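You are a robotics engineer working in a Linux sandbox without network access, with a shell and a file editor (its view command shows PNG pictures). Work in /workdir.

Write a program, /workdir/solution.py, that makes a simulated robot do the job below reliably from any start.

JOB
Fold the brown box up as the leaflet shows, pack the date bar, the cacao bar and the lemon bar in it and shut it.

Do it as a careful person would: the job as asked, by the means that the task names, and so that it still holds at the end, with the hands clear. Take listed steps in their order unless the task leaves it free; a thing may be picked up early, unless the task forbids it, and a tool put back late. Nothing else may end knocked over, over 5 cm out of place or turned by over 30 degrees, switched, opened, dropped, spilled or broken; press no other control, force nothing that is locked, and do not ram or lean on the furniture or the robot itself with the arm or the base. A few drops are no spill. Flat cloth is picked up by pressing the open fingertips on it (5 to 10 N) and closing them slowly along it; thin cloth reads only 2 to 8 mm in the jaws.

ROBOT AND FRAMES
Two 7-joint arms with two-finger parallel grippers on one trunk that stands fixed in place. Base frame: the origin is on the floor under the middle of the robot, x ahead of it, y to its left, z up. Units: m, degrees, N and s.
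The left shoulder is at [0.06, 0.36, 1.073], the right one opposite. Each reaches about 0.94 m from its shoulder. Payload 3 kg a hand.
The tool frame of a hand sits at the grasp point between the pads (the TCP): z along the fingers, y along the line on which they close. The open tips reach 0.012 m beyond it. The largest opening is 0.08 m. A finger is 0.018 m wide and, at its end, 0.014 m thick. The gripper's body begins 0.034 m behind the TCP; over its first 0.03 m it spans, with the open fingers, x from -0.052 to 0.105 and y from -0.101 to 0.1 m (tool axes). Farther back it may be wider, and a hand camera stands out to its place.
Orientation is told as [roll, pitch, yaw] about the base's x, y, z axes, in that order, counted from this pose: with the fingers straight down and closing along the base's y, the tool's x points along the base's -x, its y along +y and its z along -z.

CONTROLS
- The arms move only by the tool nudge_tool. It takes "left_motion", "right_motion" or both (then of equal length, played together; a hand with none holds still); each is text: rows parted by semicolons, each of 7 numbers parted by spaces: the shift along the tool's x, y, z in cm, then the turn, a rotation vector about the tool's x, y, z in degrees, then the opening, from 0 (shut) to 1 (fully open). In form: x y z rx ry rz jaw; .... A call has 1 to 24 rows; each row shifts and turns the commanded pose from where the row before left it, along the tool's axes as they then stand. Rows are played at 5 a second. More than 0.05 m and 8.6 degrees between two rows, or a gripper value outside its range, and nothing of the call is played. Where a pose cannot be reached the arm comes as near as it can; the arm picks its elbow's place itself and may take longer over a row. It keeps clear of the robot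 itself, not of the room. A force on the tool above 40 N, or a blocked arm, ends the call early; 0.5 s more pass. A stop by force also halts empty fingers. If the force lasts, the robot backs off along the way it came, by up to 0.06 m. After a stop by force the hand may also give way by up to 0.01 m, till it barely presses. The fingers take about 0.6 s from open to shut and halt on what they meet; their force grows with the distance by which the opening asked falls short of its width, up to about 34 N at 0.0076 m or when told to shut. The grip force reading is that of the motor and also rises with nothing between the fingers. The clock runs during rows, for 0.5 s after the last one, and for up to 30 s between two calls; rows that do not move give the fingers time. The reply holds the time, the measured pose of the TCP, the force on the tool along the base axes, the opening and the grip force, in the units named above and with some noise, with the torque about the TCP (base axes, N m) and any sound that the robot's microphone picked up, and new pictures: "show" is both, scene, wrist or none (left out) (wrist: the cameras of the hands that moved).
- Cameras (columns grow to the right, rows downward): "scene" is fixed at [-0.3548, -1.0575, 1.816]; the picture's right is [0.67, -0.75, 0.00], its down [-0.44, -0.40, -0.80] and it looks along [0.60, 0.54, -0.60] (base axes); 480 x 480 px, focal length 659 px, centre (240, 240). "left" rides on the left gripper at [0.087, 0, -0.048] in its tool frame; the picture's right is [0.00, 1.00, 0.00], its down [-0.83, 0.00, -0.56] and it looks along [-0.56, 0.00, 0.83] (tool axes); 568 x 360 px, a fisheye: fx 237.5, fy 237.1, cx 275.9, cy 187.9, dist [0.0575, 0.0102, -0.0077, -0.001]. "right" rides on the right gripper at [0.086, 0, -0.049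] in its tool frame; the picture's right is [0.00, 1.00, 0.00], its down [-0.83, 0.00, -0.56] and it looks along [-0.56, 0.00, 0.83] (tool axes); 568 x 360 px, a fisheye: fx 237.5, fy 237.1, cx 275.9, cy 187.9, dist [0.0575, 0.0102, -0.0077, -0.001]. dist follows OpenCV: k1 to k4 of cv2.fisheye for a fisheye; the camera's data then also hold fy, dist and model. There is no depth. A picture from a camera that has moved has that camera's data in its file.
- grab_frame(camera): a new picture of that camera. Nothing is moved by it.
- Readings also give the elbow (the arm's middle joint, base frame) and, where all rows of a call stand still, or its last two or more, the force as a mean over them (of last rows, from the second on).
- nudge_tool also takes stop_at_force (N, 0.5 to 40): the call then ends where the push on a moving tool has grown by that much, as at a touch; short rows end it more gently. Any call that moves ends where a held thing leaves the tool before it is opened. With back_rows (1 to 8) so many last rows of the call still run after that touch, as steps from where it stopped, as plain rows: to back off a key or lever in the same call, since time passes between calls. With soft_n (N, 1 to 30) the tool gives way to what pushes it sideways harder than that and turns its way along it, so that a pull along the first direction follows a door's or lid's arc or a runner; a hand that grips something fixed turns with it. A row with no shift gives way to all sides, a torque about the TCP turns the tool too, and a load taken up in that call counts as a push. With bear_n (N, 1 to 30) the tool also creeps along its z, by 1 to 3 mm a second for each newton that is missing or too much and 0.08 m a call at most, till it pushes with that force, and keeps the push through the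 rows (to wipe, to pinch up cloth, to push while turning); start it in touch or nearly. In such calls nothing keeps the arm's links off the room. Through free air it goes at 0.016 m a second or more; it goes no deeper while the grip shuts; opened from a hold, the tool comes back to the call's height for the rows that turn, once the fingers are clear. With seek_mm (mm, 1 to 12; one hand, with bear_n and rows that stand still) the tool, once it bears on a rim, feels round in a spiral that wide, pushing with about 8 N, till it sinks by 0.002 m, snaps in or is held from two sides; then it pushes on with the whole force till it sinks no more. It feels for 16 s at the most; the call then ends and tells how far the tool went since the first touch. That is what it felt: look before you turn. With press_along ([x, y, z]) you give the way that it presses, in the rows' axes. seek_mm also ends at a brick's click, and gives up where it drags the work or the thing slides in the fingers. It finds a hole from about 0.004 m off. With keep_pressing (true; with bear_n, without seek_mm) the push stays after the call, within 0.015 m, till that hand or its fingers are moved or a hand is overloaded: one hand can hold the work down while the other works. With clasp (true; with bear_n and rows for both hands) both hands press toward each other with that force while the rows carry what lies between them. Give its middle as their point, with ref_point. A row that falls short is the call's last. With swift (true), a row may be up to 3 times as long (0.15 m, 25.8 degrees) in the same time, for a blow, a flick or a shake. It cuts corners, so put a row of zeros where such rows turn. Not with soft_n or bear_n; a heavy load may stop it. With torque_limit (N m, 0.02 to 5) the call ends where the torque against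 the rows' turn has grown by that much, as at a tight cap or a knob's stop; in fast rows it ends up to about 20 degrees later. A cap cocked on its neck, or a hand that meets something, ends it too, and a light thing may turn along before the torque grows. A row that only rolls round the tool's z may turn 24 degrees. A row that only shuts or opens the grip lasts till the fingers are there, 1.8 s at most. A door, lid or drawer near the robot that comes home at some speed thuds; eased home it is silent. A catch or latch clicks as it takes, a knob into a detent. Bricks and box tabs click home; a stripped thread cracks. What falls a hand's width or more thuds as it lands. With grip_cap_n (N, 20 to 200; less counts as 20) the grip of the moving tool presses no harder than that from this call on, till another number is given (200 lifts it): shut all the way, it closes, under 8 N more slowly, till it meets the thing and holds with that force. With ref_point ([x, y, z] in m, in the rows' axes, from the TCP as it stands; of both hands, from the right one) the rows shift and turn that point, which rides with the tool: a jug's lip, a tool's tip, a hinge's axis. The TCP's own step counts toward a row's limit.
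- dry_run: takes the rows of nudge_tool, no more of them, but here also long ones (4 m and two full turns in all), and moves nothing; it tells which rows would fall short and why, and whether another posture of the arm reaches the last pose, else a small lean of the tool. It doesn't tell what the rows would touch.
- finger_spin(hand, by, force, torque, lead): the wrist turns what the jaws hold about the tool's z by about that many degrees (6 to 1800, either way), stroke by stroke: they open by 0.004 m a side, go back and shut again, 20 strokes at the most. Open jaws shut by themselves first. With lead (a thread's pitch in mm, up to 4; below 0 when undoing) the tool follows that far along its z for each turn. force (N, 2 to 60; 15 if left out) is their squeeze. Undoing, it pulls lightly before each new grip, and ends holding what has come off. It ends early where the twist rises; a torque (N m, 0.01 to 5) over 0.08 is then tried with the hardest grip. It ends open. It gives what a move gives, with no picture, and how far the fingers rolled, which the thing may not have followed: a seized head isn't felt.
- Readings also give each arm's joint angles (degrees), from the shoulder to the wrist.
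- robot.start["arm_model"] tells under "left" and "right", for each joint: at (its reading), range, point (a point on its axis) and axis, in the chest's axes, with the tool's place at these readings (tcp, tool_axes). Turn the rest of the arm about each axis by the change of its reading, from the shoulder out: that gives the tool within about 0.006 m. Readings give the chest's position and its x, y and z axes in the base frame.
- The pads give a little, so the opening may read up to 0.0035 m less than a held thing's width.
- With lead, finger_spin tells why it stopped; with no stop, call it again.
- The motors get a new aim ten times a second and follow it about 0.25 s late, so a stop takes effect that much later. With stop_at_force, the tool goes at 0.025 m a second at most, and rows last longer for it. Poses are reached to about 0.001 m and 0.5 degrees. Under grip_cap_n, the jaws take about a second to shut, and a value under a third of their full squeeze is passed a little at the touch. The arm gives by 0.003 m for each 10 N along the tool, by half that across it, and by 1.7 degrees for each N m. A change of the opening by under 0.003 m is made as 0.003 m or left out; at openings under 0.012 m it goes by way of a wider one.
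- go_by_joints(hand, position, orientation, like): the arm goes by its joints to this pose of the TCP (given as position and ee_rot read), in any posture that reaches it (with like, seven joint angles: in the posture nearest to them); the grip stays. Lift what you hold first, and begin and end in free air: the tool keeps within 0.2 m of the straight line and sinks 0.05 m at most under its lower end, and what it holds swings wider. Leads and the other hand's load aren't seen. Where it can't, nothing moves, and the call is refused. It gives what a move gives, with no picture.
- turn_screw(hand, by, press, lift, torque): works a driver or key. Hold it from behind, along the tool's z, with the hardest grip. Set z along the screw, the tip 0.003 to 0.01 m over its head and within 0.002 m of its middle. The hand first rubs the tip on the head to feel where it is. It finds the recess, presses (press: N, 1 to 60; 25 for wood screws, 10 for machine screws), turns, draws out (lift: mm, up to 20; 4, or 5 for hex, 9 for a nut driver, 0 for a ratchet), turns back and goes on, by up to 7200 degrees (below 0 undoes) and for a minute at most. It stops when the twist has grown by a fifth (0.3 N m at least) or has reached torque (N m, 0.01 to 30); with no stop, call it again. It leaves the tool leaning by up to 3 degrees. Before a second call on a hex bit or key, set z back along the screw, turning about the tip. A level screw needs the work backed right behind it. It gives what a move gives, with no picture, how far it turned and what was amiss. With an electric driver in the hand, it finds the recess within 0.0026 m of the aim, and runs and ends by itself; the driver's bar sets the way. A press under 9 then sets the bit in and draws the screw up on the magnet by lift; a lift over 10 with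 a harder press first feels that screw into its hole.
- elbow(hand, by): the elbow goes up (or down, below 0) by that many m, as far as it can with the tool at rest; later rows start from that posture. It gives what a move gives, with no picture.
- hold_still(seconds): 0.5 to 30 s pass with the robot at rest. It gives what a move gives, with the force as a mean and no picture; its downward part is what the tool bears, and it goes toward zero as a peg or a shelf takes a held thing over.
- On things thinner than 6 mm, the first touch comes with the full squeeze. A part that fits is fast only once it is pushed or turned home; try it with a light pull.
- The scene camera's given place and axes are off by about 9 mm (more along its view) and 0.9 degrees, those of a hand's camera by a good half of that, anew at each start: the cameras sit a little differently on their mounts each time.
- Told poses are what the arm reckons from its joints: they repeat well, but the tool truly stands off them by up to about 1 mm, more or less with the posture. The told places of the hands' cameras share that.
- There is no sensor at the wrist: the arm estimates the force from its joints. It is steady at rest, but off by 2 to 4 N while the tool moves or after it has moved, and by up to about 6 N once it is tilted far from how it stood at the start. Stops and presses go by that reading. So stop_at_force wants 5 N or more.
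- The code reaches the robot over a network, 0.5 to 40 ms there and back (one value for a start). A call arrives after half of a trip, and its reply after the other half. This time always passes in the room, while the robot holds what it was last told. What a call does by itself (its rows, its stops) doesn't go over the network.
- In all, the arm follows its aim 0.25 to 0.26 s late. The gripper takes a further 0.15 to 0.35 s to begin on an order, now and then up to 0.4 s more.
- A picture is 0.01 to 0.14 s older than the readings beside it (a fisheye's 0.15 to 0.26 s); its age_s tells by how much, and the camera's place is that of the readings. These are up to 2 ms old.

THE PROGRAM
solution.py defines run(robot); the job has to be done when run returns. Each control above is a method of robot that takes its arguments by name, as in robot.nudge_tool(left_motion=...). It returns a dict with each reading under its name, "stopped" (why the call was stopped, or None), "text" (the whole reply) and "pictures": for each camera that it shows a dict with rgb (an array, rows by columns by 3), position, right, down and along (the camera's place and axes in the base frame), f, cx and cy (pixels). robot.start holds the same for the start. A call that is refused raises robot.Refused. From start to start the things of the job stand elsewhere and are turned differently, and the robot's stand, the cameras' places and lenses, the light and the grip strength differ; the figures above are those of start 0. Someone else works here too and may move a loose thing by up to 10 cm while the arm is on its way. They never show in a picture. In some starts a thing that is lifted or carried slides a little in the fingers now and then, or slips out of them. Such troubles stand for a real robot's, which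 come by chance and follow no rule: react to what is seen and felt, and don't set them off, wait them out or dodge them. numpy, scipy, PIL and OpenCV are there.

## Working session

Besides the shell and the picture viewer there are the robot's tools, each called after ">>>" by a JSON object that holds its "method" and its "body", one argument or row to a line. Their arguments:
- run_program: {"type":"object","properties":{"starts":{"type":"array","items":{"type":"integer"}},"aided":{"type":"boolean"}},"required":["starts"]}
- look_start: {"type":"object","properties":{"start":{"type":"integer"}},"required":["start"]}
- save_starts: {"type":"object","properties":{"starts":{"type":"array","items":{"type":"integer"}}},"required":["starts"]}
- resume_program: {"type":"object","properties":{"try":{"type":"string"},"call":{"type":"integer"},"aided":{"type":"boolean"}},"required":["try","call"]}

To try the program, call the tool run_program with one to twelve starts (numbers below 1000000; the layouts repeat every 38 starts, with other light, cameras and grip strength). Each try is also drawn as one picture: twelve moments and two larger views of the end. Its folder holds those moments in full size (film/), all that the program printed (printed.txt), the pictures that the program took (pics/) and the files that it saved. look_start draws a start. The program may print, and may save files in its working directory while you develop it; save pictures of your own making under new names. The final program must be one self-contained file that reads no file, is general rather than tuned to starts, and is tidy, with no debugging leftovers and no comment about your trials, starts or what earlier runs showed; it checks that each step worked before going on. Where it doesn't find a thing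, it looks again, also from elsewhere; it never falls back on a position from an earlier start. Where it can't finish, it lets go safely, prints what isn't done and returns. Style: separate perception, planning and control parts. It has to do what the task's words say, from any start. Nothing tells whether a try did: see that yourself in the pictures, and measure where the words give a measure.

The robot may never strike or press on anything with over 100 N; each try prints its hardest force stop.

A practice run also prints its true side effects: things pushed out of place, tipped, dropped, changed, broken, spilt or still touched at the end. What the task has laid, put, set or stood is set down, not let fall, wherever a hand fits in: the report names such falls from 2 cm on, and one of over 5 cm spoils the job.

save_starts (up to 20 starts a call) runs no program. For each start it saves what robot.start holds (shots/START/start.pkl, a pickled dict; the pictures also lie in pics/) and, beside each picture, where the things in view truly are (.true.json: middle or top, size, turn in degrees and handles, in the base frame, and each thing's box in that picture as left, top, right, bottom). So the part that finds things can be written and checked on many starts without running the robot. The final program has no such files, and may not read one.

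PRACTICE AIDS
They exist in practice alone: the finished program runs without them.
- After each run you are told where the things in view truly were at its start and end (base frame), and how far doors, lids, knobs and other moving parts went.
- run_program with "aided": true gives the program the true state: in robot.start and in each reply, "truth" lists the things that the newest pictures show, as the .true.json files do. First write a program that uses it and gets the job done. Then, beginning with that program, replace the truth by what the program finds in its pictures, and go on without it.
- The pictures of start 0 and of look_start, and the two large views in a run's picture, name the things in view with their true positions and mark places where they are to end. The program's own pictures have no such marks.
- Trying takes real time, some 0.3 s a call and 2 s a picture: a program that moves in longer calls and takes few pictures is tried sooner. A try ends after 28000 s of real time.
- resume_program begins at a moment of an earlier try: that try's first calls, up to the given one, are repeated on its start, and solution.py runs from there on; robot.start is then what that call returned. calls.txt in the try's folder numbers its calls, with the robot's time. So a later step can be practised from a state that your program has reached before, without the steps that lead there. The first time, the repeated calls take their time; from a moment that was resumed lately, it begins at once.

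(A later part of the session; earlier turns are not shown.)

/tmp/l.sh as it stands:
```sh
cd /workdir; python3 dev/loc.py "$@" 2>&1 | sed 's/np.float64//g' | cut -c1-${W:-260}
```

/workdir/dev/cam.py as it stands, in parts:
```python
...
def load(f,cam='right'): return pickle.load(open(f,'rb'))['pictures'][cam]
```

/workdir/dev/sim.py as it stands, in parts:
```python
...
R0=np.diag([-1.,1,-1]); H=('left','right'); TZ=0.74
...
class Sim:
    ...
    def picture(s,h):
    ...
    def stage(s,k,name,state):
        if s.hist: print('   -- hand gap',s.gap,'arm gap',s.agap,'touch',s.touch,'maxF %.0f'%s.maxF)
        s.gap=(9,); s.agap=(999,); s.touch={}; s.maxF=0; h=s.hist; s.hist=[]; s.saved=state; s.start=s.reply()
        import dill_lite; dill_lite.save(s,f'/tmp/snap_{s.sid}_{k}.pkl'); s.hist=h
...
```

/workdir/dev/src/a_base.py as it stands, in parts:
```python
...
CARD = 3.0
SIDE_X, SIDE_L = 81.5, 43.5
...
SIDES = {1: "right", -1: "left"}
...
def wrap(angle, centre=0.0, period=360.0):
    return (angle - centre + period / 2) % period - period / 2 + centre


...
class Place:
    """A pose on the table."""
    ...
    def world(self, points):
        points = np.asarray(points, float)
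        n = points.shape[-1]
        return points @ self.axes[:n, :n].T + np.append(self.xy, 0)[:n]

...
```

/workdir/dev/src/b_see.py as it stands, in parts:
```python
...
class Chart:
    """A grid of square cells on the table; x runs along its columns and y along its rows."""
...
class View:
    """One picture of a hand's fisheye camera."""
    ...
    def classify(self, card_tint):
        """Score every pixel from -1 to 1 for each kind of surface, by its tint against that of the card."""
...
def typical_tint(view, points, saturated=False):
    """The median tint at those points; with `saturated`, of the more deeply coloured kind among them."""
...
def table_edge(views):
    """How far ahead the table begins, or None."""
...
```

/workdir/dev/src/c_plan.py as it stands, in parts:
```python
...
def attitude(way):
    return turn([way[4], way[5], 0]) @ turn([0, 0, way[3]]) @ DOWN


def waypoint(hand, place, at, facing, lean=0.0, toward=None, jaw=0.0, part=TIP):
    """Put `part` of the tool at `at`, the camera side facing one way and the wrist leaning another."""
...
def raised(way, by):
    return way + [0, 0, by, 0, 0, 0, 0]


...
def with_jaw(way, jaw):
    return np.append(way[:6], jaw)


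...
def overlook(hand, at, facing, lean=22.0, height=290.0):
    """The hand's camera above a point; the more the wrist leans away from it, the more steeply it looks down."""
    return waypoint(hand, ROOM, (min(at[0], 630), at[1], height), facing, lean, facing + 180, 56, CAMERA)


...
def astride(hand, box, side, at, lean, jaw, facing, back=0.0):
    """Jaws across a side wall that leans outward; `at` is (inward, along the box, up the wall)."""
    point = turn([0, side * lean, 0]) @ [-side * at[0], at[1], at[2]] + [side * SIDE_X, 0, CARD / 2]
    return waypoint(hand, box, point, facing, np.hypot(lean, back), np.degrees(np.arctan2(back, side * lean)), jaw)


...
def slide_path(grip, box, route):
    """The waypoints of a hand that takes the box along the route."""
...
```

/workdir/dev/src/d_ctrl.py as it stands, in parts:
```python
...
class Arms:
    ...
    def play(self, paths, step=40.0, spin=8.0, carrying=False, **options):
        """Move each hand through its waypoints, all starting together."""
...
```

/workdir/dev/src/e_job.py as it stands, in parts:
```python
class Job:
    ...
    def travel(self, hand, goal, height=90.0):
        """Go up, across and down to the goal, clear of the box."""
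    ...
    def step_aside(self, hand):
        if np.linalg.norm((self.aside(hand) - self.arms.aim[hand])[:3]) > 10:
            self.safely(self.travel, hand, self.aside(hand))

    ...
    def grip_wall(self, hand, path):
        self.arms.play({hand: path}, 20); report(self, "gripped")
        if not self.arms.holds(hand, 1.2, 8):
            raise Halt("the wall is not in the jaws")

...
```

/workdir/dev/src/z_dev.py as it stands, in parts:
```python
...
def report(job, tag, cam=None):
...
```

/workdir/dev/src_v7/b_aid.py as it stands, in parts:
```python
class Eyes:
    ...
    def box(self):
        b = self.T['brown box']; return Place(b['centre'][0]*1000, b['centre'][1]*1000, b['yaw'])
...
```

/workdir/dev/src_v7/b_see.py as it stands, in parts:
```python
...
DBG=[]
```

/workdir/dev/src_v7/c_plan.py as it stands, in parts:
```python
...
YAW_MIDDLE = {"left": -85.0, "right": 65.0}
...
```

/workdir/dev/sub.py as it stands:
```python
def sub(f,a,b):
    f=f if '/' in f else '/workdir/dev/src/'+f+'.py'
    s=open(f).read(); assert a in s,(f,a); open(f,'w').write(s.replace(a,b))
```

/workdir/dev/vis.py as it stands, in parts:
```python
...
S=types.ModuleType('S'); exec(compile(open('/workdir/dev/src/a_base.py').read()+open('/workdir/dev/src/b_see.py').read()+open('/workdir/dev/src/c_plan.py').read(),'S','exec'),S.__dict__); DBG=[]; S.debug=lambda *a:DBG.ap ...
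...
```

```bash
        arms = self.arms
        if arms.holds("left", BAR_SHUT - 1, BAR_W + 4):
            up = np.r_[arms.aim["left"][:2], height + BAR_LIFTS[1], arms.aim["left"][3:]]
            arms.play({"left": [up, np.r_[porch[:2], up[2:]]]}, 20)
            arms.lower("left", np.r_[porch[:2], height, up[3:]], 0)

    def approach(self, name):
        """Come to hover over a bar that a close look has confirmed; gives the path that takes it to the box."""
        scene, arms = self.scene, self.arms
        confirmed = False
        for _ in range(8):
            path = pick_path(Relief(scene, name, 4), scene.bars[name], scene.box)
            if path is None:
                self.pull_clear(name)
                confirmed = False
                continue
            hover = raised(path[0], 105)
            if confirmed and np.abs(hover - arms.aim["left"]).max() < 10:
                arms.play({"left": [hover]})
                return path
            confirmed = scene.find_bar([self.view("left", hover, 190)], name)
            debug_bars(self) #dbg
            if not confirmed:
                self.find_bars(BAR_NAMES[BAR_NAMES.index(name):])
        raise Trouble("the %s bar cannot be grasped" % name)

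    def pull_clear(self, name):
        """Draw a bar by its top out of a place where the hand doesn't fit around it."""
        arms, scene = self.arms, self.scene
        plan = pull_path(scene, name, 4) or pull_path(scene, name, 1)
        if plan is None:
            raise Trouble("the %s bar cannot be reached" % name)
        start, end, scene.bars[name] = plan
        debug("PULL", name, start.round(), scene.bars[name]) #dbg
        self.travel("left", raised(start, 40), 190)
        arms.lower("left", raised(start, 5), 0)
        arms.play({"left": [start] * 2}, 3); report(self, "pressed")
        arms.play({"left": [end]}, 8); report(self, "pulled")
        arms.play({"left": [raised(end, 15)]})

    def shove(self, side):
        """Push the bar on that side of the box toward the wall with shut fingers."""
        arms, box = self.arms, self.scene.box
        above = in_box(box, -10 * side, 0, 55)
        self.travel("left", above, 0)
        arms.play({"left": [above] * 2 + [in_box(box, -10 * side, 0, 22)]}, 20)
        arms.lower("left", in_box(box, -10 * side, 0), 3)
        arms.play({"left": [in_box(box, 23.5 * side, 0)] * 2}, 6); report(self, "shoved")
        arms.play({"left": [in_box(box, 14 * side, 0), in_box(box, 14 * side, 0, 55)]}, 15)

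    # Shutting

    def shut(self):
        def shape(back, lid, flap):
            return {"back wall": back, "lid": lid, "flap": flap}

        outcomes = [shape(87, 94, 84), shape(85, 84, 75), shape(80, 70, 61), shape(35, 50, 61), shape(32, 25, 61), shape(30, 0, 61)]
        for _ in range(3):
            self.bring("pack")
            self.safely(self.close_lid)
            self.look(outcomes, 150)
            if self.scene.shows(outcomes[0]):
                return
        raise Trouble("the lid does not stay shut")

    def close_lid(self):
        """The right hand brings the lid down while the left one tucks its flap in."""
        arms, box = self.arms, self.scene.box
        enter, lift, lower = lid_path(box, self.scene.fitted["back wall"])
        hold = on_front(box)
        self.travel("right", enter[0])
        self.travel("left", raised(hold, PRESS + 12))
        arms.play({"left": ease_down(hold), "right": enter[1:]}, 10); report(self, "entered", "right")
        arms.play({"right": lift}, 12); report(self, "lifted", "right")
        ready = at_flap(box, 22, 20, 24)
        arms.play({"left": [raised(hold, 10), shifted(hold, box, (0, -40, 45)), shifted(ready, box, (0, -20, 5))]}, 15)
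        arms.play({"right": lower}, 6); report(self, "lowered", "right")
        arms.play({"left": [ready] + [at_flap(box, 23, bend) for bend in (40, 55, 70)]}, 8); report(self, "met", "right")
        arms.play({"left": [at_flap(box, 22, bend) for bend in (80, 92, 106, 120)]}, 8); report(self, "tucked", "right")
        stages = ((19, 120, 20), (16, 120, 20), (13, 115, 19), (10, 100, 13))
        arms.play({"right": [over_lid(box, gape, 3.5) for gape, _, _ in stages], "left": [at_flap(box, *stage) for stage in stages]}); report(self, "in", "right")
        arms.play({"left": [shifted(arms.aim["left"], box, by) for by in ((0, -14, 3), (0, -60, 25))]}, 15); report(self, "away", "right")
        for gape, push in ((5, 3), (2, 4), (0, 5)):
            arms.play({"right": [over_lid(box, gape, push)]}, 3); report(self, "pressed", "right")
        free = shifted(over_lid(box, 0), box, (0, 4, 8))
        arms.play({"right": [over_lid(box, 0), free, raised(free, 60)]}, 8); report(self, "done", "right")


def run(robot):
    job = Job(robot)
    steps = job.steps()
    for done, (_, step) in enumerate(steps):
        try:
            step()
        except Trouble as trouble:
            print("Stopped because %s. Not done: %s." % (trouble, "; ".join(what for what, _ in steps[done:])))
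            job.let_go()
            return
    job.step_aside("right")
E
cat > t.py <<'E'
from sub import sub
sub('c_plan','''def fold_path(''','''def ease_down(hold):
    return [raised(hold, z) for z in np.arange(PRESS + 3, -1, -3)]


def fold_path(''')
sub('c_plan','''def hold_down(''','''def outcomes_of(crease, *bends):
    """The bends at which a crease may come to rest, the wanted one first."""
    return [{crease: bend} for bend in bends]


def hold_down(''')
E
python3 t.py
cat > src/z_dev.py <<'E'


FIRST, LAST = 0, 99
STATE = None
VERB = 1
import pickle, base64, sys, time
TRUTH = {}; NOTES = []
def local(robot): return type(robot).__name__ == 'Sim'
def debug(*a): NOTES.append(' '.join(str(x) for x in a))
def flush():
    if NOTES and VERB: print('      .', ' ; '.join(NOTES)[:600])
    NOTES.clear()
def debug_halt(): print('  > HALT', sys.exc_info()[1])
def take(T):
    for t in T: TRUTH[t['name']] = t
def true_place(n):
    b = TRUTH.get(n)
    return b and Place(b['centre'][0] * 1000, b['centre'][1] * 1000, b['yaw'])
def short(k): return ''.join(w[0] for w in k.replace('lid ', '').split())
def debug_reply(arms):
    for ln in arms.reply['text'].split('\n'):
        if not ln.startswith(('stops so far', 't:', 'left_', 'right_', 'chest', 'left joints', 'right joints')): print('  >', ln[:200])
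def debug_look(job):
    s = job.scene; t = true_place('brown box'); out = '    LOOK t %.0f %s' % (job.arms.reply['t'], s.box)
    if t: out += ' err(%.1f %.1f %.1f)' % (*(s.box.xy - t.xy), wrap(s.box.yaw - t.yaw))
    for k, v in s.bends.items():
        n = TRUTH.get('brown box ' + {'flap': 'lid flap'}.get(k, k.replace('wing', 'lid wing')))
        if abs(s.fitted[k] - v) > 4 or n and abs(n['now'] - v) > 4: out += ' %s=%.0f/%.0f/%s' % (short(k), v, s.fitted[k], n and round(n['now']))
    print(out); flush()
def debug_bars(job):
    out = '    BARS'
    for n, b in job.scene.bars.items():
        t = true_place(n + ' bar'); out += ' %s%s' % (n[0], b)
        if t: out += 'e(%.1f %.1f %.0f)' % (*(b.xy - t.xy), wrap(b.yaw - t.yaw, 0, 180))
    print(out); flush()
def report(job, tag, cam=None):
    a = job.arms; out = '%-9s t %.1f' % (tag, a.reply['t'])
    for h in HANDS:
        e = a.measured(h) - a.aim[h]; f = a.reply[h + '_contact_force']
        out += ' | %s e(%.1f %.1f %.1f) F(%.1f %.1f %.1f) w%.1f g%.0f' % (h[0], *e[:3], *f, a.opening(h), a.reply[h + '_grip_force']) + (' q' + ','.join('%.0f' % v for v in a.reply[h + '_joint angles']) if VERB > 1 else '')
    if VERB: print(out)
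    if local(a.robot): a.robot.note(tag)
    if cam and VERB > 2:
        T = a.robot.truth() if local(a.robot) else a.robot.grab_frame(camera=cam).get('truth', [])
        b = true_place('brown box') if take(T) is None else 0
        print('    SEE', b, ' '.join('%s=%.0f' % (short(t['name'][10:]), t['now']) for t in T if abs(t.get('now', 0)) > 1))
class Tap:
    def __init__(self, robot): self.r = robot; self.calls = 0
    def __getattr__(self, k):
        f = getattr(self.r, k)
        if k in ('start', 'Refused') or not callable(f): return f
        def call(*a, **kw):
            self.calls += 1; r = f(*a, **kw)
            if k == 'grab_frame': take(r.get('truth', []))
            return r
        return call
def run(robot):
    job = Job(robot); job.robot = Tap(robot); take(robot.start.get('truth', []))
    state = robot.saved if local(robot) else STATE and pickle.loads(base64.b64decode(STATE))
    def pack():
        s = dict(job.scene.__dict__); s.pop('chart'); s['clutter'] = None
        s['box'] = s['box'] and (*s['box'].xy, s['box'].yaw); s['bars'] = {n: (*b.xy, b.yaw) for n, b in s['bars'].items()}
        return pickle.loads(pickle.dumps((job.arms.aim, job.arms.postures, s)))
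    if state:
        job.arms.aim, job.arms.postures, s = state; s['box'] = s['box'] and Place(*s['box']); s['bars'] = {n: Place(*b) for n, b in s['bars'].items()}; job.scene.__dict__.update(s)
    for k, (what, step) in enumerate(job.steps() + [('end', lambda: job.step_aside('right'))]):
        if FIRST <= k <= LAST + 1:
            if local(robot): robot.stage(k, what, pack())
            else: pickle.dump(pack(), open('state_%d.pkl' % k, 'wb'))
            if k > LAST: break
            print('==', k, what, 't', job.arms.reply['t'])
            try: step()
            except Trouble as e: flush(); print('TROUBLE', e); job.let_go(); return
            flush()
E
cat > loc.py <<'E'
import sys,time,os,re,base64; sys.path.insert(0,'/workdir/dev'); from sim import *
import types
def parts(*fs): return ''.join(open('/workdir/dev/src/%s.py'%f).read() for f in fs)
MAIN=('a_base','b_see','c_plan','d_ctrl','e_job')
def source(first=0,last=99,verb=1,state=None):
    s=parts(*MAIN,'z_dev').replace('FIRST, LAST = 0, 99','FIRST, LAST = %d, %d'%(first,last)).replace('VERB = 1','VERB = %d'%verb)
    if state: s=s.replace('STATE = None','STATE = %r'%base64.b64encode(open(state+'/state_%d.pkl'%first,'rb').read()))
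    return s
def final(): return re.sub(r'; report\(self.*\)\n','\n',re.sub(r'.*#dbg\n','',parts(*MAIN)))
if __name__=='__main__':
    if sys.argv[1]=='final': open('/workdir/solution.py','w').write(final()); sys.exit()
    if sys.argv[1]=='build': open('/workdir/solution.py','w').write(source(*map(int,sys.argv[2:5]),*sys.argv[5:])); sys.exit()
    start,first,last=map(int,sys.argv[1:4]); kw=eval('dict(%s)'%(sys.argv[4] if len(sys.argv)>4 else ''))
    sol=types.ModuleType('sol'); sys.modules['sol']=sol; exec(compile(source(first,last,kw.pop('verb',1)),'sol','exec'),sol.__dict__)
    if 'patch' in kw: exec(kw.pop('patch'),sol.__dict__)
    t=time.time()
    if first: s=pickle.load(open(f'/tmp/snap_{start}_{first}.pkl','rb')); s.P.update(kw); s.calls=0
    else: s=Sim(start,**{'edge':.527,**kw})
    try: sol.run(s)
    finally:
        print('sim t %.0f real %.0f'%(s.d.time,time.time()-t),{sol.short(k):round(float(v)) for k,v in s.angles().items()}); pickle.dump((s.P,s.hist),open('/tmp/last.pkl','wb'))
E
sed -i "s#'S','exec'),S.__dict__)#'S','exec'),S.__dict__); DBG=[]; S.debug=lambda *a:DBG.append(a)#; s#open('/workdir/dev/src/b_see.py').read()#open('/workdir/dev/src/b_see.py').read()+open('/workdir/dev/src/c_plan.py').read()#" vis.py
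cd /workdir; export OMP_NUM_THREADS=1; W=230 bash /tmp/l.sh 1 0 99 "verb=1" > /tmp/o1.txt; grep -v "^[a-z]* *t [0-9]" /tmp/o1.txt
```

```text
== 0 finding the box and the bars t 0.1
Traceback (most recent call last):
  File "/workdir/dev/loc.py", line 19, in <module>
    try: sol.run(s)
         ~~~~~~~^^^
  File "sol", line 1472, in run
  File "sol", line 1018, in survey
KeyError: 'right'
```

```bash
cd /workdir/dev; wc -l src/*; sed -i "s/s.saved=state; s.start=s.reply()/s.saved=state; s.start=dict(s.reply(),pictures=s.start['pictures'])/" sim.py; cd /workdir; export OMP_NUM_THREADS=1; W=230 bash /tmp/l.sh 1 0 99 "verb=1" > /tmp/o1.txt; grep -v "^[a-z]* *t [0-9]" /tmp/o1.txt
```

```text
   74 src/a_base.py
   20 src/b_aid.py
  424 src/b_see.py
  330 src/c_plan.py
  105 src/d_ctrl.py
  467 src/e_job.py
   74 src/z_dev.py
 1494 total
== 0 finding the box and the bars t 0.1
    LOOK t 28 (646.3, -161.4, 175.7 deg) err(4.3 1.6 -0.3)
      . areas [0.] ; share 0.91 ; edge votes 57.0 ; CAL [1.   1.   0.99 1.   1.  ] [[2.7, 1.4, -2.8, -0.3, -0.2, 0.0], [-4.0, -0.7, -5.0, -0.2, -0.1, -0.1]] (642.0, -163.0, 176.0 deg) None ; areas [0.] ; share 0.86
    LOOK t 53 (646.4, -161.3, 175.7 deg) err(4.4 1.7 -0.3)
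      . edge votes 56.0 ; CAL [1.   1.   0.99 1.   1.  ] [[2.7, 1.2, -2.9, -0.3, -0.2, 0.0], [-4.2, -0.6, -5.0, -0.2, -0.1, -0.1]] (642.0, -163.0, 176.0 deg) None ; areas [0.] ; share 0.85
    LOOK t 79 (646.4, -161.3, 175.7 deg) err(4.4 1.7 -0.3)
      . edge votes 56.0 ; CAL [1.   1.   0.99 1.   1.  ] [[2.8, 1.2, -2.9, -0.3, -0.2, 0.0], [-4.2, -0.6, -5.1, -0.2, -0.1, -0.1]] (642.0, -163.0, 176.0 deg) None ; areas [0.] ; share 0.85
TROUBLE the cameras don't agree on where the box is
```

```bash
cd /workdir/dev; cat > t.py <<'E'
from sub import sub
sub('b_see','''        floor = np.clip(-np.maximum(table, card), 0, 1)
        rise = cv2.filter2D(table.clip(0) - floor, -1, np.sign(np.arange(-6.0, 7))[None] / 12)
''','''        kinds = (table > 0) - 1.0 * (np.maximum(table, card) < -0.3)
        rise = cv2.filter2D(kinds, -1, np.sign(np.arange(-8.0, 9))[None] / 16)
''')
E
python3 t.py; cd /workdir; export OMP_NUM_THREADS=1; W=230 bash /tmp/l.sh 1 0 99 "verb=1" > /tmp/o1.txt; grep -v "^[a-z]* *t [0-9]" /tmp/o1.txt
```

```text
== 0 finding the box and the bars t 0.1
    BARS d(613.5, 155.0, 143.0 deg)e(0.5 1.0 0) c(695.5, 130.0, 174.5 deg)e(0.5 1.0 0) l(809.5, 140.5, 87.0 deg)e(1.5 -0.5 0)
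      . areas [0.] ; share 0.91 ; edge votes 63.0 ; CAL [1.   1.   0.99 1.   1.  ] [[2.7, 1.4, -2.8, -0.3, -0.2, 0.0], [-4.0, -0.7, -5.0, -0.2, -0.1, -0.1]] (642.0, -163.0, 176.0 deg) 527.0 ; bar date 1.85 0.386 True (613.5, 155.0
   -- hand gap (9,) arm gap (218, 2.1, (6, 4), '12,0,9,141,0,39,22', '17,4,4,129,3,47,26') touch {} maxF 3
== 1 folding up the first side t 27.5
    LOOK t 42 (626.1, -188.9, 175.8 deg) err(-0.0 -0.0 0.0)
      . areas [0.] ; share 0.99
    LOOK t 50 (620.6, -196.5, 175.8 deg) err(0.0 -0.1 -0.0)
      . areas [0.] ; share 1.00
    LOOK t 59 (618.9, -198.5, 175.8 deg) err(0.0 -0.0 -0.0)
      . areas [0.] ; share 1.00
    LOOK t 83 (625.3, -198.7, 173.9 deg) err(-0.1 -0.1 -0.0) rs=68/64/64
      . areas [    0. -3424. -2712.] ; share 0.98
   -- hand gap (33, 72.3, 'left_body', 'right_body') arm gap (51, 72.1, (6, 5), '52,49,-6,95,-45,20,85', '-8,43,16,109,5,32,-111') touch {} maxF 15
== 2 folding up the second side t 82.9
    LOOK t 97 (531.9, -186.5, 268.5 deg) err(0.4 -0.1 0.0)
      . areas [0.] ; share 1.00
    LOOK t 110 (531.2, -186.3, 268.6 deg) err(0.1 -0.1 0.0)
      . areas [0.] ; share 1.00
    LOOK t 122 (531.8, -186.1, 268.7 deg) err(0.0 -0.1 -0.0)
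      . areas [0.] ; share 1.00
    LOOK t 134 (531.5, -186.4, 268.6 deg) err(0.2 -0.1 0.0)
      . areas [0.] ; share 1.00
    LOOK t 155 (532.5, -189.4, 269.8 deg) err(0.2 0.1 0.0) rs=68/63/63
      . areas [    0. -3409. -2426.] ; share 1.00
   -- hand gap (58, 146.7, 'left_block', 'right_block') arm gap (51, 146.5, (6, 4), '27,42,21,114,32,9,-81', '4,33,9,130,2,15,-78') touch {} maxF 17
== 3 turning in the ears t 154.8
    LOOK t 167 (531.8, -185.4, 268.5 deg) err(0.1 0.0 -0.0) ls=68/64/64
      . areas [0.] ; share 1.00
    LOOK t 179 (531.6, -185.5, 268.5 deg) err(0.2 0.0 -0.0) ls=68/64/63
      . areas [0.] ; share 1.00
    LOOK t 192 (531.6, -185.8, 268.6 deg) err(0.2 0.1 0.0) rs=68/64/64 ls=68/63/62
      . areas [0.] ; share 1.00
    LOOK t 204 (531.7, -185.9, 268.7 deg) err(0.1 0.1 -0.0) rs=68/64/64 ls=68/63/62
      . areas [0.] ; share 1.00
    LOOK t 216 (531.7, -186.1, 268.7 deg) err(0.1 0.0 -0.0) rs=68/64/64 ls=68/62/62
      . areas [0.] ; share 1.00
TROUBLE the box cannot be moved
```

```bash
cd /workdir; grep -A14 "== 1" /tmp/o1.txt | cut -c1-200; grep -h -A3 "^pressed" runs/01[2-6]*/printed.txt | grep -B1 -A1 dragged | cut -c1-170 | head -30; grep -h -m1 SEE runs/01[2-6]*/printed.txt | head -0; cat > dev/t.py <<'E'
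from vis import *
from sim import *
s=Sim(1,edge=.527)
b=S.Place(642,-163,176)
w=S.overlook("right",b.world((0,60)),180)
a=s.m.jnt_qposadr[s.m.body('right').jntadr[0]]; s.d.qpos[a:a+7]=np.r_[(w[:3]+[0,0,740])/1000,Rot.from_matrix(S.attitude(w)).as_quat(scalar_first=True)]; mujoco.mj_forward(s.m,s.d)
v=S.View(s.picture('right'),np.zeros(6)); v.classify(S.typical_tint(v,b.world(S.Chart((-60,-130),(60,220),5).points)))
cv2.imwrite('/workdir/dev/v/a.png',np.hstack([v.rgb[...,::-1],np.dstack([v.evidence['card'],v.evidence['table'],v.valid*0])*127+127])); print(S.table_edge([v]),DBG)
E
cd dev; python3 t.py
```

```text
== 1 folding up the first side t 27.5
pressed   t 35.8 | l e(-0.4 0.2 -0.5) F(0.8 -0.0 0.9) w56.0 g0 | r e(0.6 0.3 5.2) F(-2.1 0.2 8.7) w80.0 g0
dragged   t 38.3 | l e(-0.4 0.2 -0.5) F(1.0 -0.0 1.0) w56.0 g0 | r e(3.3 0.4 5.3) F(3.8 0.3 6.5) w80.0 g0
    LOOK t 42 (626.1, -188.9, 175.8 deg) err(-0.0 -0.0 0.0)
      . areas [0.] ; share 0.99
pressed   t 45.7 | l e(-0.4 0.2 -0.5) F(0.6 -0.1 0.8) w56.0 g0 | r e(0.0 0.1 5.2) F(-1.2 -0.3 10.0) w80.0 g0
dragged   t 47.0 | l e(-0.4 0.2 -0.5) F(0.6 -0.0 1.0) w56.0 g0 | r e(2.9 0.8 5.2) F(4.1 1.9 7.2) w80.0 g0
    LOOK t 50 (620.6, -196.5, 175.8 deg) err(0.0 -0.1 -0.0)
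      . areas [0.] ; share 1.00
pressed   t 54.4 | l e(-0.4 0.2 -0.5) F(0.8 -0.7 1.0) w56.0 g0 | r e(0.1 0.2 5.2) F(-1.5 0.5 9.9) w80.0 g0
dragged   t 55.3 | l e(-0.4 0.2 -0.5) F(0.9 -0.2 0.8) w56.0 g0 | r e(2.7 1.6 5.2) F(3.2 2.8 7.8) w79.9 g1
    LOOK t 59 (618.9, -198.5, 175.8 deg) err(0.0 -0.0 -0.0)
      . areas [0.] ; share 1.00
entered   t 69.3 | l e(-0.2 -0.4 0.1) F(-2.0 0.0 0.1) w-1.6 g19 | r e(0.5 0.1 9.2) F(-3.3 -1.5 16.0) w-1.5 g19
lifted    t 71.0 | l e(-2.4 0.9 -1.1) F(-4.2 2.5 -0.8) w-1.6 g19 | r e(2.5 0.1 9.3) F(0.4 -0.9 14.9) w-1.6 g19
pressed   t 5.6 | l e(-0.4 0.4 -0.5) F(-0.3 1.7 0.0) w80.0 g0 | r e(0.2 -0.1 5.9) F(-4.4 -2.0 15.8) w80.0 g0
dragged   t 8.5 | l e(-0.1 0.4 -0.7) F(-0.9 1.4 -0.3) w80.0 g0 | r e(2.7 -0.2 5.9) F(4.1 -0.8 11.2) w80.0 g0
    SEE [0.616, -0.188, 0.742] 176.0 0 
--
pressed   t 5.5 | l e(-0.4 0.0 0.2) F(0.1 1.5 -0.1) w80.1 g0 | r e(1.3 0.1 6.7) F(-2.8 -0.3 12.1) w79.8 g0
dragged   t 11.8 | l e(-0.3 0.2 0.2) F(0.3 1.7 0.3) w80.1 g0 | r e(3.9 0.5 6.6) F(8.2 -0.2 10.7) w80.1 g0
    SEE [0.637, -0.193, 0.741] 18.0 0 
None [('edge votes', np.float64(45.0))][ WARN:0@1.251] global loadsave.cpp:1063 imwrite_ Unsupported depth image for selected encoder is fallbacked to CV_8U.
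```

View /workdir/dev/v/a.png

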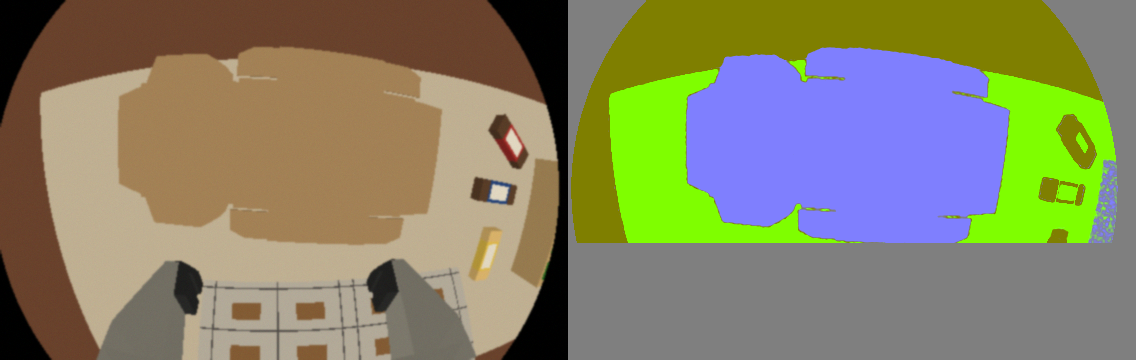

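```bash
cd /workdir/dev; cat > t.py <<'E'
from sub import sub
sub('b_see','''        rise = cv2.filter2D(kinds, -1, np.sign(np.arange(-8.0, 9))[None] / 16)
        votes = votes + np.sum(rise.clip(0) ** 3, axis=0)
''','''        rise = cv2.filter2D(kinds, -1, np.sign(np.arange(-15.0, 16))[None] / 30)
        votes = votes + np.sum(rise.clip(0) ** 3, axis=0)
''')
sub('b_see','votes.max() > 60','votes.max() > 40')
sub('e_job','''        grip = waypoint("right", box, (side * SIDE_X, 10, 20), 90, jaw=56)
        spin = goal.yaw - box.yaw
        grip[3] = wrap(grip[3] + spin / 2, YAW_MIDDLE["right"], 180) - spin / 2
        self.travel("right", grip)
        self.grip_wall("right", [with_jaw(grip, 0)] * 4)
        path = slide_path(with_jaw(grip, 0), box, [Place(*np.minimum(box.xy, goal.xy), box.yaw + spin / 2), goal])
        self.scene.box = goal
        arms.play({"right": path}, carrying=True); report(self, "carried")
        free = with_jaw(path[-1], 50)
        arms.play({"right": [free] * 3 + [raised(free, 50)]})
''','''        spin = goal.yaw - box.yaw
        facing = wrap(box.yaw + 90 + spin / 2, 245, 180) - box.yaw - spin / 2
        lean = np.clip(86 - self.scene.bends[SIDES[side] + " side"], 0, 18)
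        above, grip = (astride("right", box, side, (0, 10, up), lean, 56, facing) for up in (65, 20))
        self.travel("right", above)
        self.grip_wall("right", [grip] * 2 + [with_jaw(grip, 0)] * 4)
        path = slide_path(with_jaw(grip, 0), box, [Place(*np.minimum(box.xy, goal.xy), box.yaw + spin / 2), goal])
        self.scene.box = goal
        arms.play({"right": path}, carrying=True); report(self, "carried")
        arms.play({"right": [with_jaw(path[-1], 50)] * 3 + [astride("right", goal, side, (0, 10, 65), lean, 50, facing)]}, 25)
''')
E
python3 t.py; cd /workdir; W=230 bash /tmp/l.sh 1 1 1 "verb=1,v=1" | head -8; cat > dev/t.py <<'E'
from sim import *
P,hist=pickle.load(open('/tmp/last.pkl','rb')); s=Sim(1,**P); m=s.m
for t,q,_ in hist:
    if 35<t<39.5:
        o=''
        for n in('base','right'):
            a=m.jnt_qposadr[m.body(n).jntadr[0]]; R=Rot.from_quat(q[a+3:a+7],scalar_first=True).as_matrix(); R=R if n=='base' else R@R0
            o+=' %s %s'%((q[a:a+3]*1000).round(1),Rot.from_matrix(R).as_euler('xyz',degrees=True).round(1))
        print('%.1f'%t,o)
E
cd dev; python3 t.py | awk 'NR%2'
```

```text
== 1 folding up the first side t 27.5
pressed   t 35.8 | l e(-0.4 0.2 -0.5) F(0.9 -0.4 1.0) w56.0 g0 | r e(0.6 0.3 5.2) F(-1.5 0.4 9.1) w80.0 g0
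         {'base|right_finger1': 2.3, 'back_wall|right_finger-1': 5.6}
dragged   t 38.3 | l e(-0.4 0.2 -0.5) F(0.4 -0.1 0.8) w56.0 g0 | r e(3.3 0.4 5.3) F(3.7 0.5 6.9) w80.0 g0
         {'base|right_finger1': 2.1, 'back_wall|right_finger-1': 4.7}
    LOOK t 42 (626.1, -188.9, 175.8 deg) err(-0.0 -0.0 0.0)
      . areas [0.] ; share 0.99
pressed   t 45.7 | l e(-0.4 0.2 -0.5) F(0.8 -0.2 0.6) w56.0 g0 | r e(0.0 0.2 5.2) F(-1.7 0.4 10.7) w80.0 g0
35.0  [ 642.  -163.   741.5] [  0.  -0. 176.] [ 640.5 -192.7  758.1] [ 0.  -0.1 -0.1]
35.2  [ 642.  -163.   741.5] [ -0.   0. 176.] [ 640.5 -192.7  755.2] [ 0.  -0.1 -0.1]
35.4  [ 642.  -163.   741.5] [ -0.   0. 176.] [ 640.5 -192.7  755.2] [ 0.  -0.2 -0.1]
35.6  [ 642.  -163.   741.5] [ -0.   0. 176.] [ 640.5 -192.7  755.2] [ 0.  -0.2 -0.1]
35.8  [ 642.  -163.   741.5] [ -0.   0. 176.] [ 640.5 -192.7  755.2] [ 0.  -0.2 -0.1]
36.0  [ 641.9 -163.6  741.5] [ -0.   0. 176.] [ 640.3 -193.6  755.3] [ 0.1 -0.3  0. ]
36.2  [ 641.2 -167.3  741.5] [ -0.  -0. 176.] [ 639.3 -198.7  755.4] [ 0.2 -0.4  0.1]
36.4  [ 640.1 -171.9  741.5] [ -0.   0. 176.] [ 637.8 -204.8  755.4] [ 0.2 -0.4  0.2]
36.6  [ 639.  -176.1  741.5] [ -0.  -0. 176.] [ 636.3 -211.   755.4] [ 0.2 -0.4  0.2]
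36.8  [ 637.7 -180.8  741.5] [  0.    0.  175.9] [ 634.7 -217.2  755.4] [ 0.1 -0.4  0.2]
37.0  [ 636.7 -184.7  741.5] [ -0.    0.  175.9] [ 633.1 -223.4  755.4] [ 0.1 -0.4  0.2]
37.2  [ 635.2 -187.4  741.5] [ -0.    0.  175.8] [ 630.4 -227.3  755.3] [ 0.1 -0.5  0.7]
37.4  [ 633.1 -188.3  741.5] [ -0.    0.  175.8] [ 626.2 -228.9  755.3] [ 0.  -0.6  1.6]
37.6  [ 630.8 -188.7  741.5] [ -0.    0.  175.8] [ 621.3 -229.4  755.3] [ 0.  -0.6  2.6]
37.8  [ 628.2 -188.9  741.5] [ -0.   -0.  175.7] [ 616.3 -229.6  755.3] [ 0.  -0.6  3.5]
38.0  [ 626.6 -188.9  741.5] [ -0.    0.  175.8] [ 613.7 -229.6  755.3] [ 0.  -0.5  3.9]
38.2  [ 626.3 -188.9  741.5] [  0.   -0.  175.8] [ 613.3 -229.6  755.3] [ 0.  -0.4  4. ]
38.4  [ 626.1 -188.9  741.5] [ -0.   -0.  175.8] [ 612.  -229.7  755.3] [ 0.  -0.2  4. ]
38.6  [ 626.1 -188.9  741.5] [  0.   -0.  175.8] [ 609.3 -230.   761.5] [-0.   0.1  3.9]
38.8  [ 626.1 -188.9  741.5] [  0.    0.  175.8] [ 609.7 -229.9  764.3] [-0.   0.   3.9]
39.0  [ 626.1 -188.9  741.5] [  0.    0.  175.8] [ 609.9 -229.8  764.9] [-0.   0.   3.9]
39.2  [ 626.1 -188.9  741.5] [  0.    0.  175.8] [ 607.8 -230.4  779.2] [-0.1  0.7  3.9]
39.4  [ 626.1 -188.9  741.5] [  0.    0.  175.8] [ 606.2 -230.7  807.4] [-0.2  1.   3.9]
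```

```bash
cd /workdir; for f in $(grep -l dragged runs/01*/printed.txt); do echo $f; grep -A1 dragged $f | cut -c1-150; grep -A16 "def s0" ${f%printed.txt}solution.py | grep -E "limit|y =|x =|press =|along|play"; grep "self.lane =" ${f%printed.txt}solution.py; done | head -60
```

```text
runs/011_start1/printed.txt
dragged t 9.6 l: err [ 3.1171 -0.3368  7.4   ] F [ 4.6  0.1 10.3] r: err [0.0923 0.132  0.4044] F [-1.5  0.5  1.7]
 | box [0.621, -0.162, 0.742] 178.0 0 {'front wall': 0.1, 'wall top': 0.0, 'inner wall': 0.0, 'right back ear': -0.0, 'right side': 0.0, 'left front e
runs/014_start1/printed.txt
dragged   t 6.5 | l e(0.0 0.4 -0.6) F(-0.4 1.9 -0.1) w80.0 g0 | r e(3.1 0.3 6.0) F(2.9 0.0 12.8) w80.0 g0
    SEE [0.627, -0.162, 0.741] 176.0 0 {}
        self.lane = -200.0
runs/014_start37/printed.txt
dragged   t 9.1 | l e(-0.3 -0.1 0.0) F(-0.3 -0.1 0.1) w80.0 g0 | r e(4.4 0.1 6.1) F(3.7 -0.2 9.3) w80.0 g0
    SEE [0.597, -0.14, 0.741] -150.0 0 {}
        self.lane = -200.0
runs/015_start1/printed.txt
dragged   t 6.9 | l e(-0.1 0.4 -0.7) F(-0.3 1.0 -0.7) w80.0 g0 q16,6,14,130,-2,44,-59 | r e(2.9 0.4 5.9) F(3.9 0.5 11.4) w80.0 g0 q15,36,2,120,-2,24,1
    SEE [0.618, -0.162, 0.741] 176.0 0 {}
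        self.along = np.interp(wrap(box.yaw, 0, 180), [-30, 0, 20], [10, -35, -48])
        offset = box.axes[:2, :2] @ [self.near * 119, self.near * self.along]
        path = fold_path("left", box, (n * SIDE_X, n * self.along), outward, SIDE_L, end_lean=12)
        self.lane = -200.0
runs/015_start3/printed.txt
dragged   t 9.5 | l e(-0.1 0.4 0.4) F(1.0 0.3 -1.2) w80.0 g0 q21,6,9,130,-1,44,-60 | r e(2.9 0.6 5.5) F(6.8 3.1 14.3) w80.0 g0 q4,32,2,129,-4,19,10
    SEE [0.629, -0.268, 0.741] 153.0 0 {}
        self.along = np.interp(wrap(box.yaw, 0, 180), [-30, 0, 20], [10, -35, -48])
        offset = box.axes[:2, :2] @ [self.near * 119, self.near * self.along]
        path = fold_path("left", box, (n * SIDE_X, n * self.along), outward, SIDE_L, end_lean=12)
        self.lane = -200.0
runs/016_start1/printed.txt
dragged   t 8.5 | l e(-0.1 0.4 -0.7) F(-0.9 1.4 -0.3) w80.0 g0 | r e(2.7 -0.2 5.9) F(4.1 -0.8 11.2) w80.0 g0
    SEE [0.616, -0.188, 0.742] 176.0 0 
        box = eyes.box
        self.along = np.interp(wrap(box.yaw, 0, 180), [-30, 0, 20], [10, -35, -48])
        limit = min(eyes.bar(n).world([(x, y) for x in (-17, 17) for y in (-48, 48)])[:, 1].min() for n in BAR_NAMES) - 10
        y = min(self.lane, limit - (182 if self.near > 0 else 290))
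        x = eyes.edge - 36 - (box.axes[:2, :2] @ [self.near * 119, self.near * self.along])[0]
        press = waypoint("right", ROOM, (*box.world((0, 30)), CARD - 6), 180, jaw=80)
        arms.play({"right": [press]}, 4); report(self, "pressed")
        arms.play({"right": path}, 8); report(self, "dragged")
        arms.play({"right": [raised(path[-1], 15), raised(path[-1], 170)]})
        self.lane = -200.0
runs/016_start11/printed.txt
dragged   t 11.8 | l e(-0.3 0.2 0.2) F(0.3 1.7 0.3) w80.1 g0 | r e(3.9 0.5 6.6) F(8.2 -0.2 10.7) w80.1 g0
    SEE [0.637, -0.193, 0.741] 18.0 0 
        box = eyes.box
        self.along = np.interp(wrap(box.yaw, 0, 180), [-30, 0, 20], [10, -35, -48])
        limit = min(eyes.bar(n).world([(x, y) for x in (-17, 17) for y in (-48, 48)])[:, 1].min() for n in BAR_NAMES) - 10
        y = min(self.lane, limit - (182 if self.near > 0 else 290))
        x = eyes.edge - 36 - (box.axes[:2, :2] @ [self.near * 119, self.near * self.along])[0]
        press = waypoint("right", ROOM, (*box.world((0, 30)), CARD - 6), 180, jaw=80)
        arms.play({"right": [press]}, 4); report(self, "pressed")
        arms.play({"right": path}, 8); report(self, "dragged")
        arms.play({"right": [raised(path[-1], 15), raised(path[-1], 170)]})
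        self.lane = -200.0
runs/017_start1/printed.txt
dragged   t 8.5 | l e(0.3 -0.1 0.5) F(-0.3 1.4 0.7) w80.0 g0 | r e(2.9 0.1 6.0) F(4.4 -1.5 11.2) w80.0 g0
    SEE [0.619, -0.184, 0.741] 176.0 0 
        box = eyes.box
        self.along = np.interp(wrap(box.yaw, 0, 180), [-30, 0, 20], [10, -35, -48])
        limit = min(eyes.bar(n).world([(x, y) for x in (-17, 17) for y in (-48, 48)])[:, 1].min() for n in BAR_NAMES) - 10
        y = min(self.lane, limit - (182 if self.near > 0 else 290))
        x = eyes.edge - 36 - (box.axes[:2, :2] @ [self.near * 119, self.near * self.along])[0]
        press = waypoint("right", ROOM, (*box.world((0, 30)), CARD - 6), 180, jaw=80)
```

```bash
cd /workdir/dev; cat > t.py <<'E'
from sub import sub
sub('e_job','''        away = Place(0.7 * box.xy[0] + 0.3 * goal.xy[0], min(box.xy[1], goal.xy[1]), box.yaw)
''','''        # The card only turns with the fingers while it also slides, hence the detour.
        spin = goal.yaw - box.yaw
        away = Place(0.7 * box.xy[0] + 0.3 * goal.xy[0], min(box.xy[1], goal.xy[1] - 2 * abs(spin)), box.yaw + spin / 2)
''')
sub('e_job','arms.play({"right": path}, 8); report(self, "dragged")','arms.play({"right": path}); report(self, "dragged")')
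sub('e_job','''            box, slack = scene.box, 6 + 2 * attempt
            goal = Place(*goal.xy, wrap(goal.yaw, box.yaw))
            if np.linalg.norm(goal.xy - box.xy) < slack and abs(goal.yaw - box.yaw) < slack / 2:
                return
            self.step_aside("left")
            standing = [side for side, wall in SIDES.items() if scene.bends.get(wall + " side", 0) > 50]
''','''            standing = [side for side, wall in SIDES.items() if scene.bends.get(wall + " side", 0) > 50]
            box, slack = scene.box, (8 if standing else 12) + 2 * attempt
            goal = Place(*goal.xy, wrap(goal.yaw, box.yaw))
            if np.linalg.norm(goal.xy - box.xy) < slack and abs(goal.yaw - box.yaw) < slack - 3:
                return
            self.step_aside("left")
''')
sub('e_job','(0, 30)), CARD - 5)','(0, 10)), CARD - 4)')
E
python3 t.py; cd /workdir; export OMP_NUM_THREADS=1; (W=230 bash /tmp/l.sh 1 0 99 "verb=1" > /tmp/o1.txt &  W=230 bash /tmp/l.sh 37 0 2 "verb=1" > /tmp/o37.txt; wait); grep -hv "^[a-z]* *t [0-9]" /tmp/o1.txt /tmp/o37.txt | grep -v "areas \[0.\] ; share [01]...$"
```

```text
== 0 finding the box and the bars t 0.1
    BARS d(613.5, 155.0, 143.0 deg)e(0.5 1.0 0) c(695.5, 130.0, 174.5 deg)e(0.5 1.0 0) l(809.5, 140.5, 87.0 deg)e(1.5 -0.5 0)
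      . areas [0.] ; share 0.91 ; edge votes 61.0 ; CAL [1.   1.   0.99 1.   1.  ] [[2.7, 1.4, -2.8, -0.3, -0.2, 0.0], [-4.0, -0.7, -5.0, -0.2, -0.1, -0.1]] (642.0, -163.0, 176.0 deg) 527.0 ; bar date 1.85 0.386 True (613.5, 155.0
   -- hand gap (9,) arm gap (218, 2.1, (6, 4), '12,0,9,141,0,39,22', '17,4,4,129,3,47,26') touch {} maxF 3
== 1 folding up the first side t 27.5
    LOOK t 41 (626.9, -184.0, 176.4 deg) err(-0.0 -0.1 -0.0)
    LOOK t 49 (620.4, -194.0, 176.6 deg) err(0.1 -0.1 0.0)
    LOOK t 74 (626.3, -193.8, 174.9 deg) err(-0.1 -0.0 0.1) rs=68/64/64
      . areas [    0. -3406. -2685.] ; share 1.00
   -- hand gap (34, 63.1, 'left_body', 'right_body') arm gap (51, 62.9, (6, 5), '51,49,-6,95,-45,20,86', '-8,43,16,108,5,33,-111') touch {} maxF 15
== 2 folding up the second side t 73.8
  > right hand out of reach: row 14 short by 0.004 m 1.5 deg q [ -13.   45.   13.  103. -163.  -33.  -18.]
  > right hand out of reach: row 1 short by 0.004 m 1.5 deg q [ -13.   45.   13.  103. -163.  -33.  -18.]
  > HALT a pose is out of reach
  > right hand out of reach: row 1 short by 0.011 m 3.7 deg q [ -16.   39.   15.  108. -163.  -33.  -18.]
  > right hand out of reach: row 1 short by 0.013 m 4.1 deg q [ -17.   37.   15.  109. -163.  -33.  -18.]
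  > right hand out of reach: row 1 short by 0.019 m 6.1 deg q [ -20.   33.   17.  112. -163.  -33.  -18.]
    LOOK t 102 (527.9, -198.6, 269.2 deg) err(0.1 -0.1 0.1)
    LOOK t 123 (528.8, -201.6, 270.4 deg) err(0.1 0.1 -0.0) rs=68/64/64
      . areas [    0. -3408. -2465.] ; share 1.00
   -- hand gap (58, 114.3, 'left_block', 'right_block') arm gap (47, 114.1, (6, 4), '29,43,21,112,31,9,-78', '3,32,9,131,3,14,-81') touch {} maxF 17
== 3 turning in the ears t 122.6
    LOOK t 150 (532.3, -203.1, 272.3 deg) err(-0.0 0.1 0.0) rs=68/62/62
      . areas [    0.  -829. -1465.] ; share 1.00
    LOOK t 176 (530.5, -201.9, 273.6 deg) err(0.1 -0.0 -0.0)
      . areas [    0.  -818. -1730.] ; share 1.00
    LOOK t 202 (528.2, -203.7, 272.0 deg) err(0.2 0.1 -0.1) rs=68/63/64
      . areas [    0.  -786. -1746.] ; share 1.00
    LOOK t 228 (531.0, -202.3, 270.1 deg) err(-0.2 -0.0 -0.0) ls=68/63/63
      . areas [    0.  -855. -1523.] ; share 1.00
   -- hand gap (9,) arm gap (126, 190.1, (6, 4), '46,39,2,119,7,-1,44', '-22,32,26,130,0,20,-184') touch {} maxF 6
== 4 raising the front wall t 228.0
    LOOK t 256 (536.0, -200.9, 268.1 deg) err(-0.0 -0.0 0.0) ls=68/63/62
      . areas [    0. -5031.] ; share 1.00
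   -- hand gap (9,) arm gap (121, 244.1, (6, 5), '82,42,-32,114,-35,-6,101', '-7,32,10,122,20,38,-195') touch {} maxF 7
== 5 rolling the front wall over the ears t 256.0
  > right hand out of reach: row 3 short by 0.003 m 1.0 deg q [  23.   33.    3.  105.  163.  -33. -203.]
  > HALT a pose is out of reach
  > right hand out of reach: row 1 short by 0.107 m 35.1 deg q [ -17.   34.   31.  102.  163.  -33. -143.]
  > right hand out of reach: row 1 short by 0.107 m 35.1 deg q [ -17.   34.   31.  102.  163.  -33. -143.]
  > right hand out of reach: row 1 short by 0.108 m 35.7 deg q [ -18.   34.   32.  103.  163.  -33. -143.]
    LOOK t 284 (626.9, -190.7, 165.1 deg) err(0.1 -0.4 -0.1) ls=68/62/62 fw=38/34/34
  > sound: click
    LOOK t 367 (624.6, -190.3, 165.2 deg) err(-0.2 0.0 0.1)
      . areas [     0. -14685. -22553. -23021.] ; share 1.00
   -- hand gap (16, 307.3, 'left_body', 'right_wrist') arm gap (79, 307.3, (5, 4), '29,60,9,70,22,43,3', '1,41,7,107,13,27,-80') touch {} maxF 28
== 6 folding the lid's flap and wings t 367.3
    LOOK t 382 (706.2, -201.5, 89.9 deg) err(0.1 -0.2 -0.0) lbe=92/92/88
    LOOK t 406 (710.3, -203.6, 89.1 deg) err(-0.1 -0.0 -0.0) lbe=92/92/88 f=61/57/56
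      . areas [   0. -275.] ; share 1.00
    LOOK t 428 (710.5, -203.6, 89.2 deg) err(0.0 -0.2 -0.0) lbe=92/92/88 f=61/58/56
      . areas [    0. -2542. -2482.] ; share 1.00
    LOOK t 450 (710.1, -204.0, 88.9 deg) err(-0.4 0.1 -0.0) lbe=92/92/87 f=61/58/55
      . areas [    0. -2591. -2553.] ; share 1.00
   -- hand gap (32, 419.1, 'left_block', 'right_block') arm gap (43, 418.9, (6, 4), '32,48,17,106,26,11,-73', '0,31,11,133,31,14,-108') touch {} maxF 18
== 7 raising the back wall t 449.5
    LOOK t 464 (603.8, -145.5, 162.9 deg) err(-0.4 -0.0 0.1) lbe=92/92/87 rbe=92/92/88 f=61/57/55
    LOOK t 495 (622.9, -115.9, 161.8 deg) err(0.0 0.0 -0.0)
      . areas [     0. -13630.] ; share 1.00
   -- hand gap (9,) arm gap (80, 482.9, (6, 6), '39,55,3,82,-3,41,-63', '1,5,13,142,58,28,-110') touch {('lid_flap', 'right_body'): ((2.2), 475.7), ('lid_flap', 'right_block'): ((2.1), 485.3)} maxF 14
== 8 packing the bars t 494.7
    BARS d(613.5, 155.0, 143.0 deg)e(0.5 1.0 0) c(695.5, 129.0, 174.5 deg)e(0.5 0.0 0) l(809.5, 140.5, 88.5 deg)e(1.5 -0.5 2)
      . bar date 1.86 0.388 True (613.5, 155.0, 143.0 deg) ; bar cacao 1.72 0.454 True (695.5, 129.0, 174.5 deg) ; bar lemon 0.91 0.166 True (809.5, 140.5, 88.5 deg)
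    BARS d(612.5, 154.0, 143.0 deg)e(-0.5 0.0 0) c(695.5, 129.0, 174.5 deg)e(0.5 0.0 0) l(809.5, 140.5, 88.5 deg)e(1.5 -0.5 2)
      . bar date 1.94 0.297 True (612.5, 154.0, 143.0 deg)
    LOOK t 546 (616.6, -113.7, 162.4 deg) err(-0.2 0.0 0.1) f=61/57/56
    BARS d(567.0, -99.0, 161.5 deg)e(-0.6 1.2 -0) c(695.5, 129.0, 174.5 deg)e(0.5 0.0 0) l(809.5, 140.5, 88.5 deg)e(1.5 -0.5 2)
      . bar date 1.83 0.368 True (567.0, -99.0, 161.5 deg)
    BARS d(567.0, -99.0, 161.5 deg)e(-0.6 1.2 -0) c(695.5, 129.0, 174.5 deg)e(0.5 0.0 0) l(809.5, 140.5, 88.5 deg)e(1.5 -0.5 2)
      . bar cacao 1.82 0.344 True (695.5, 129.0, 174.5 deg)
    LOOK t 583 (618.3, -114.2, 162.3 deg) err(0.1 -0.0 -0.0) f=61/56/56
    BARS d(567.0, -99.0, 161.5 deg)e(-2.1 1.6 -0) c(672.0, -132.5, 161.5 deg)e(0.7 0.6 -1) l(809.5, 140.5, 88.5 deg)e(1.5 -0.5 2)
      . bar cacao 1.63 0.396 True (672.0, -132.5, 161.5 deg)
    BARS d(567.0, -99.0, 161.5 deg)e(-2.1 1.6 -0) c(672.0, -132.5, 161.5 deg)e(0.7 0.6 -1) l(802.0, 138.5, 87.0 deg)e(0.7 0.3 -0)
      . PULL lemon [815. 139.  30. -15.  -3. -10.   0.] (779.5, 125.5, 88.5 deg) ; bar lemon 1.01 0.17 True (802.0, 138.5, 87.0 deg)
    BARS d(567.0, -99.0, 161.5 deg)e(-2.1 1.6 -0) c(672.0, -132.5, 161.5 deg)e(0.7 0.6 -1) l(799.5, 138.5, 87.0 deg)e(0.7 0.4 -0)
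      . PULL lemon [805. 134.  30. -60.  -9.  -5.   0.] (787.0, 138.5, 87.0 deg) ; bar lemon 1.05 0.177 True (799.5, 138.5, 87.0 deg)
    BARS d(567.0, -99.0, 161.5 deg)e(-2.1 1.6 -0) c(672.0, -132.5, 161.5 deg)e(0.7 0.6 -1) l(797.0, 138.5, 87.0 deg)e(0.7 0.5 -0)
      . PULL lemon [802. 134.  30. -60.  -9.  -5.   0.] (784.5, 138.5, 87.0 deg) ; bar lemon 1.04 0.175 True (797.0, 138.5, 87.0 deg)
    BARS d(567.0, -99.0, 161.5 deg)e(-2.1 1.6 -0) c(672.0, -132.5, 161.5 deg)e(0.7 0.6 -1) l(793.5, 137.5, 87.0 deg)e(-0.1 -0.5 -0)
      . PULL lemon [800. 134.  30. -60.  -9.  -5.   0.] (782.0, 138.5, 87.0 deg) ; bar lemon 1.04 0.18 True (793.5, 137.5, 87.0 deg)
TROUBLE the lemon bar cannot be grasped
== 0 finding the box and the bars t 0.1
    LOOK t 28 (690.0, -139.0, -143.2 deg) err(1.4 3.8 0.3)
    LOOK t 54 (690.4, -139.4, -141.3 deg) err(1.1 3.9 0.3)
    LOOK t 81 (691.4, -139.2, -139.5 deg) err(1.2 3.9 0.3)
TROUBLE the cameras don't agree on where the box is
```

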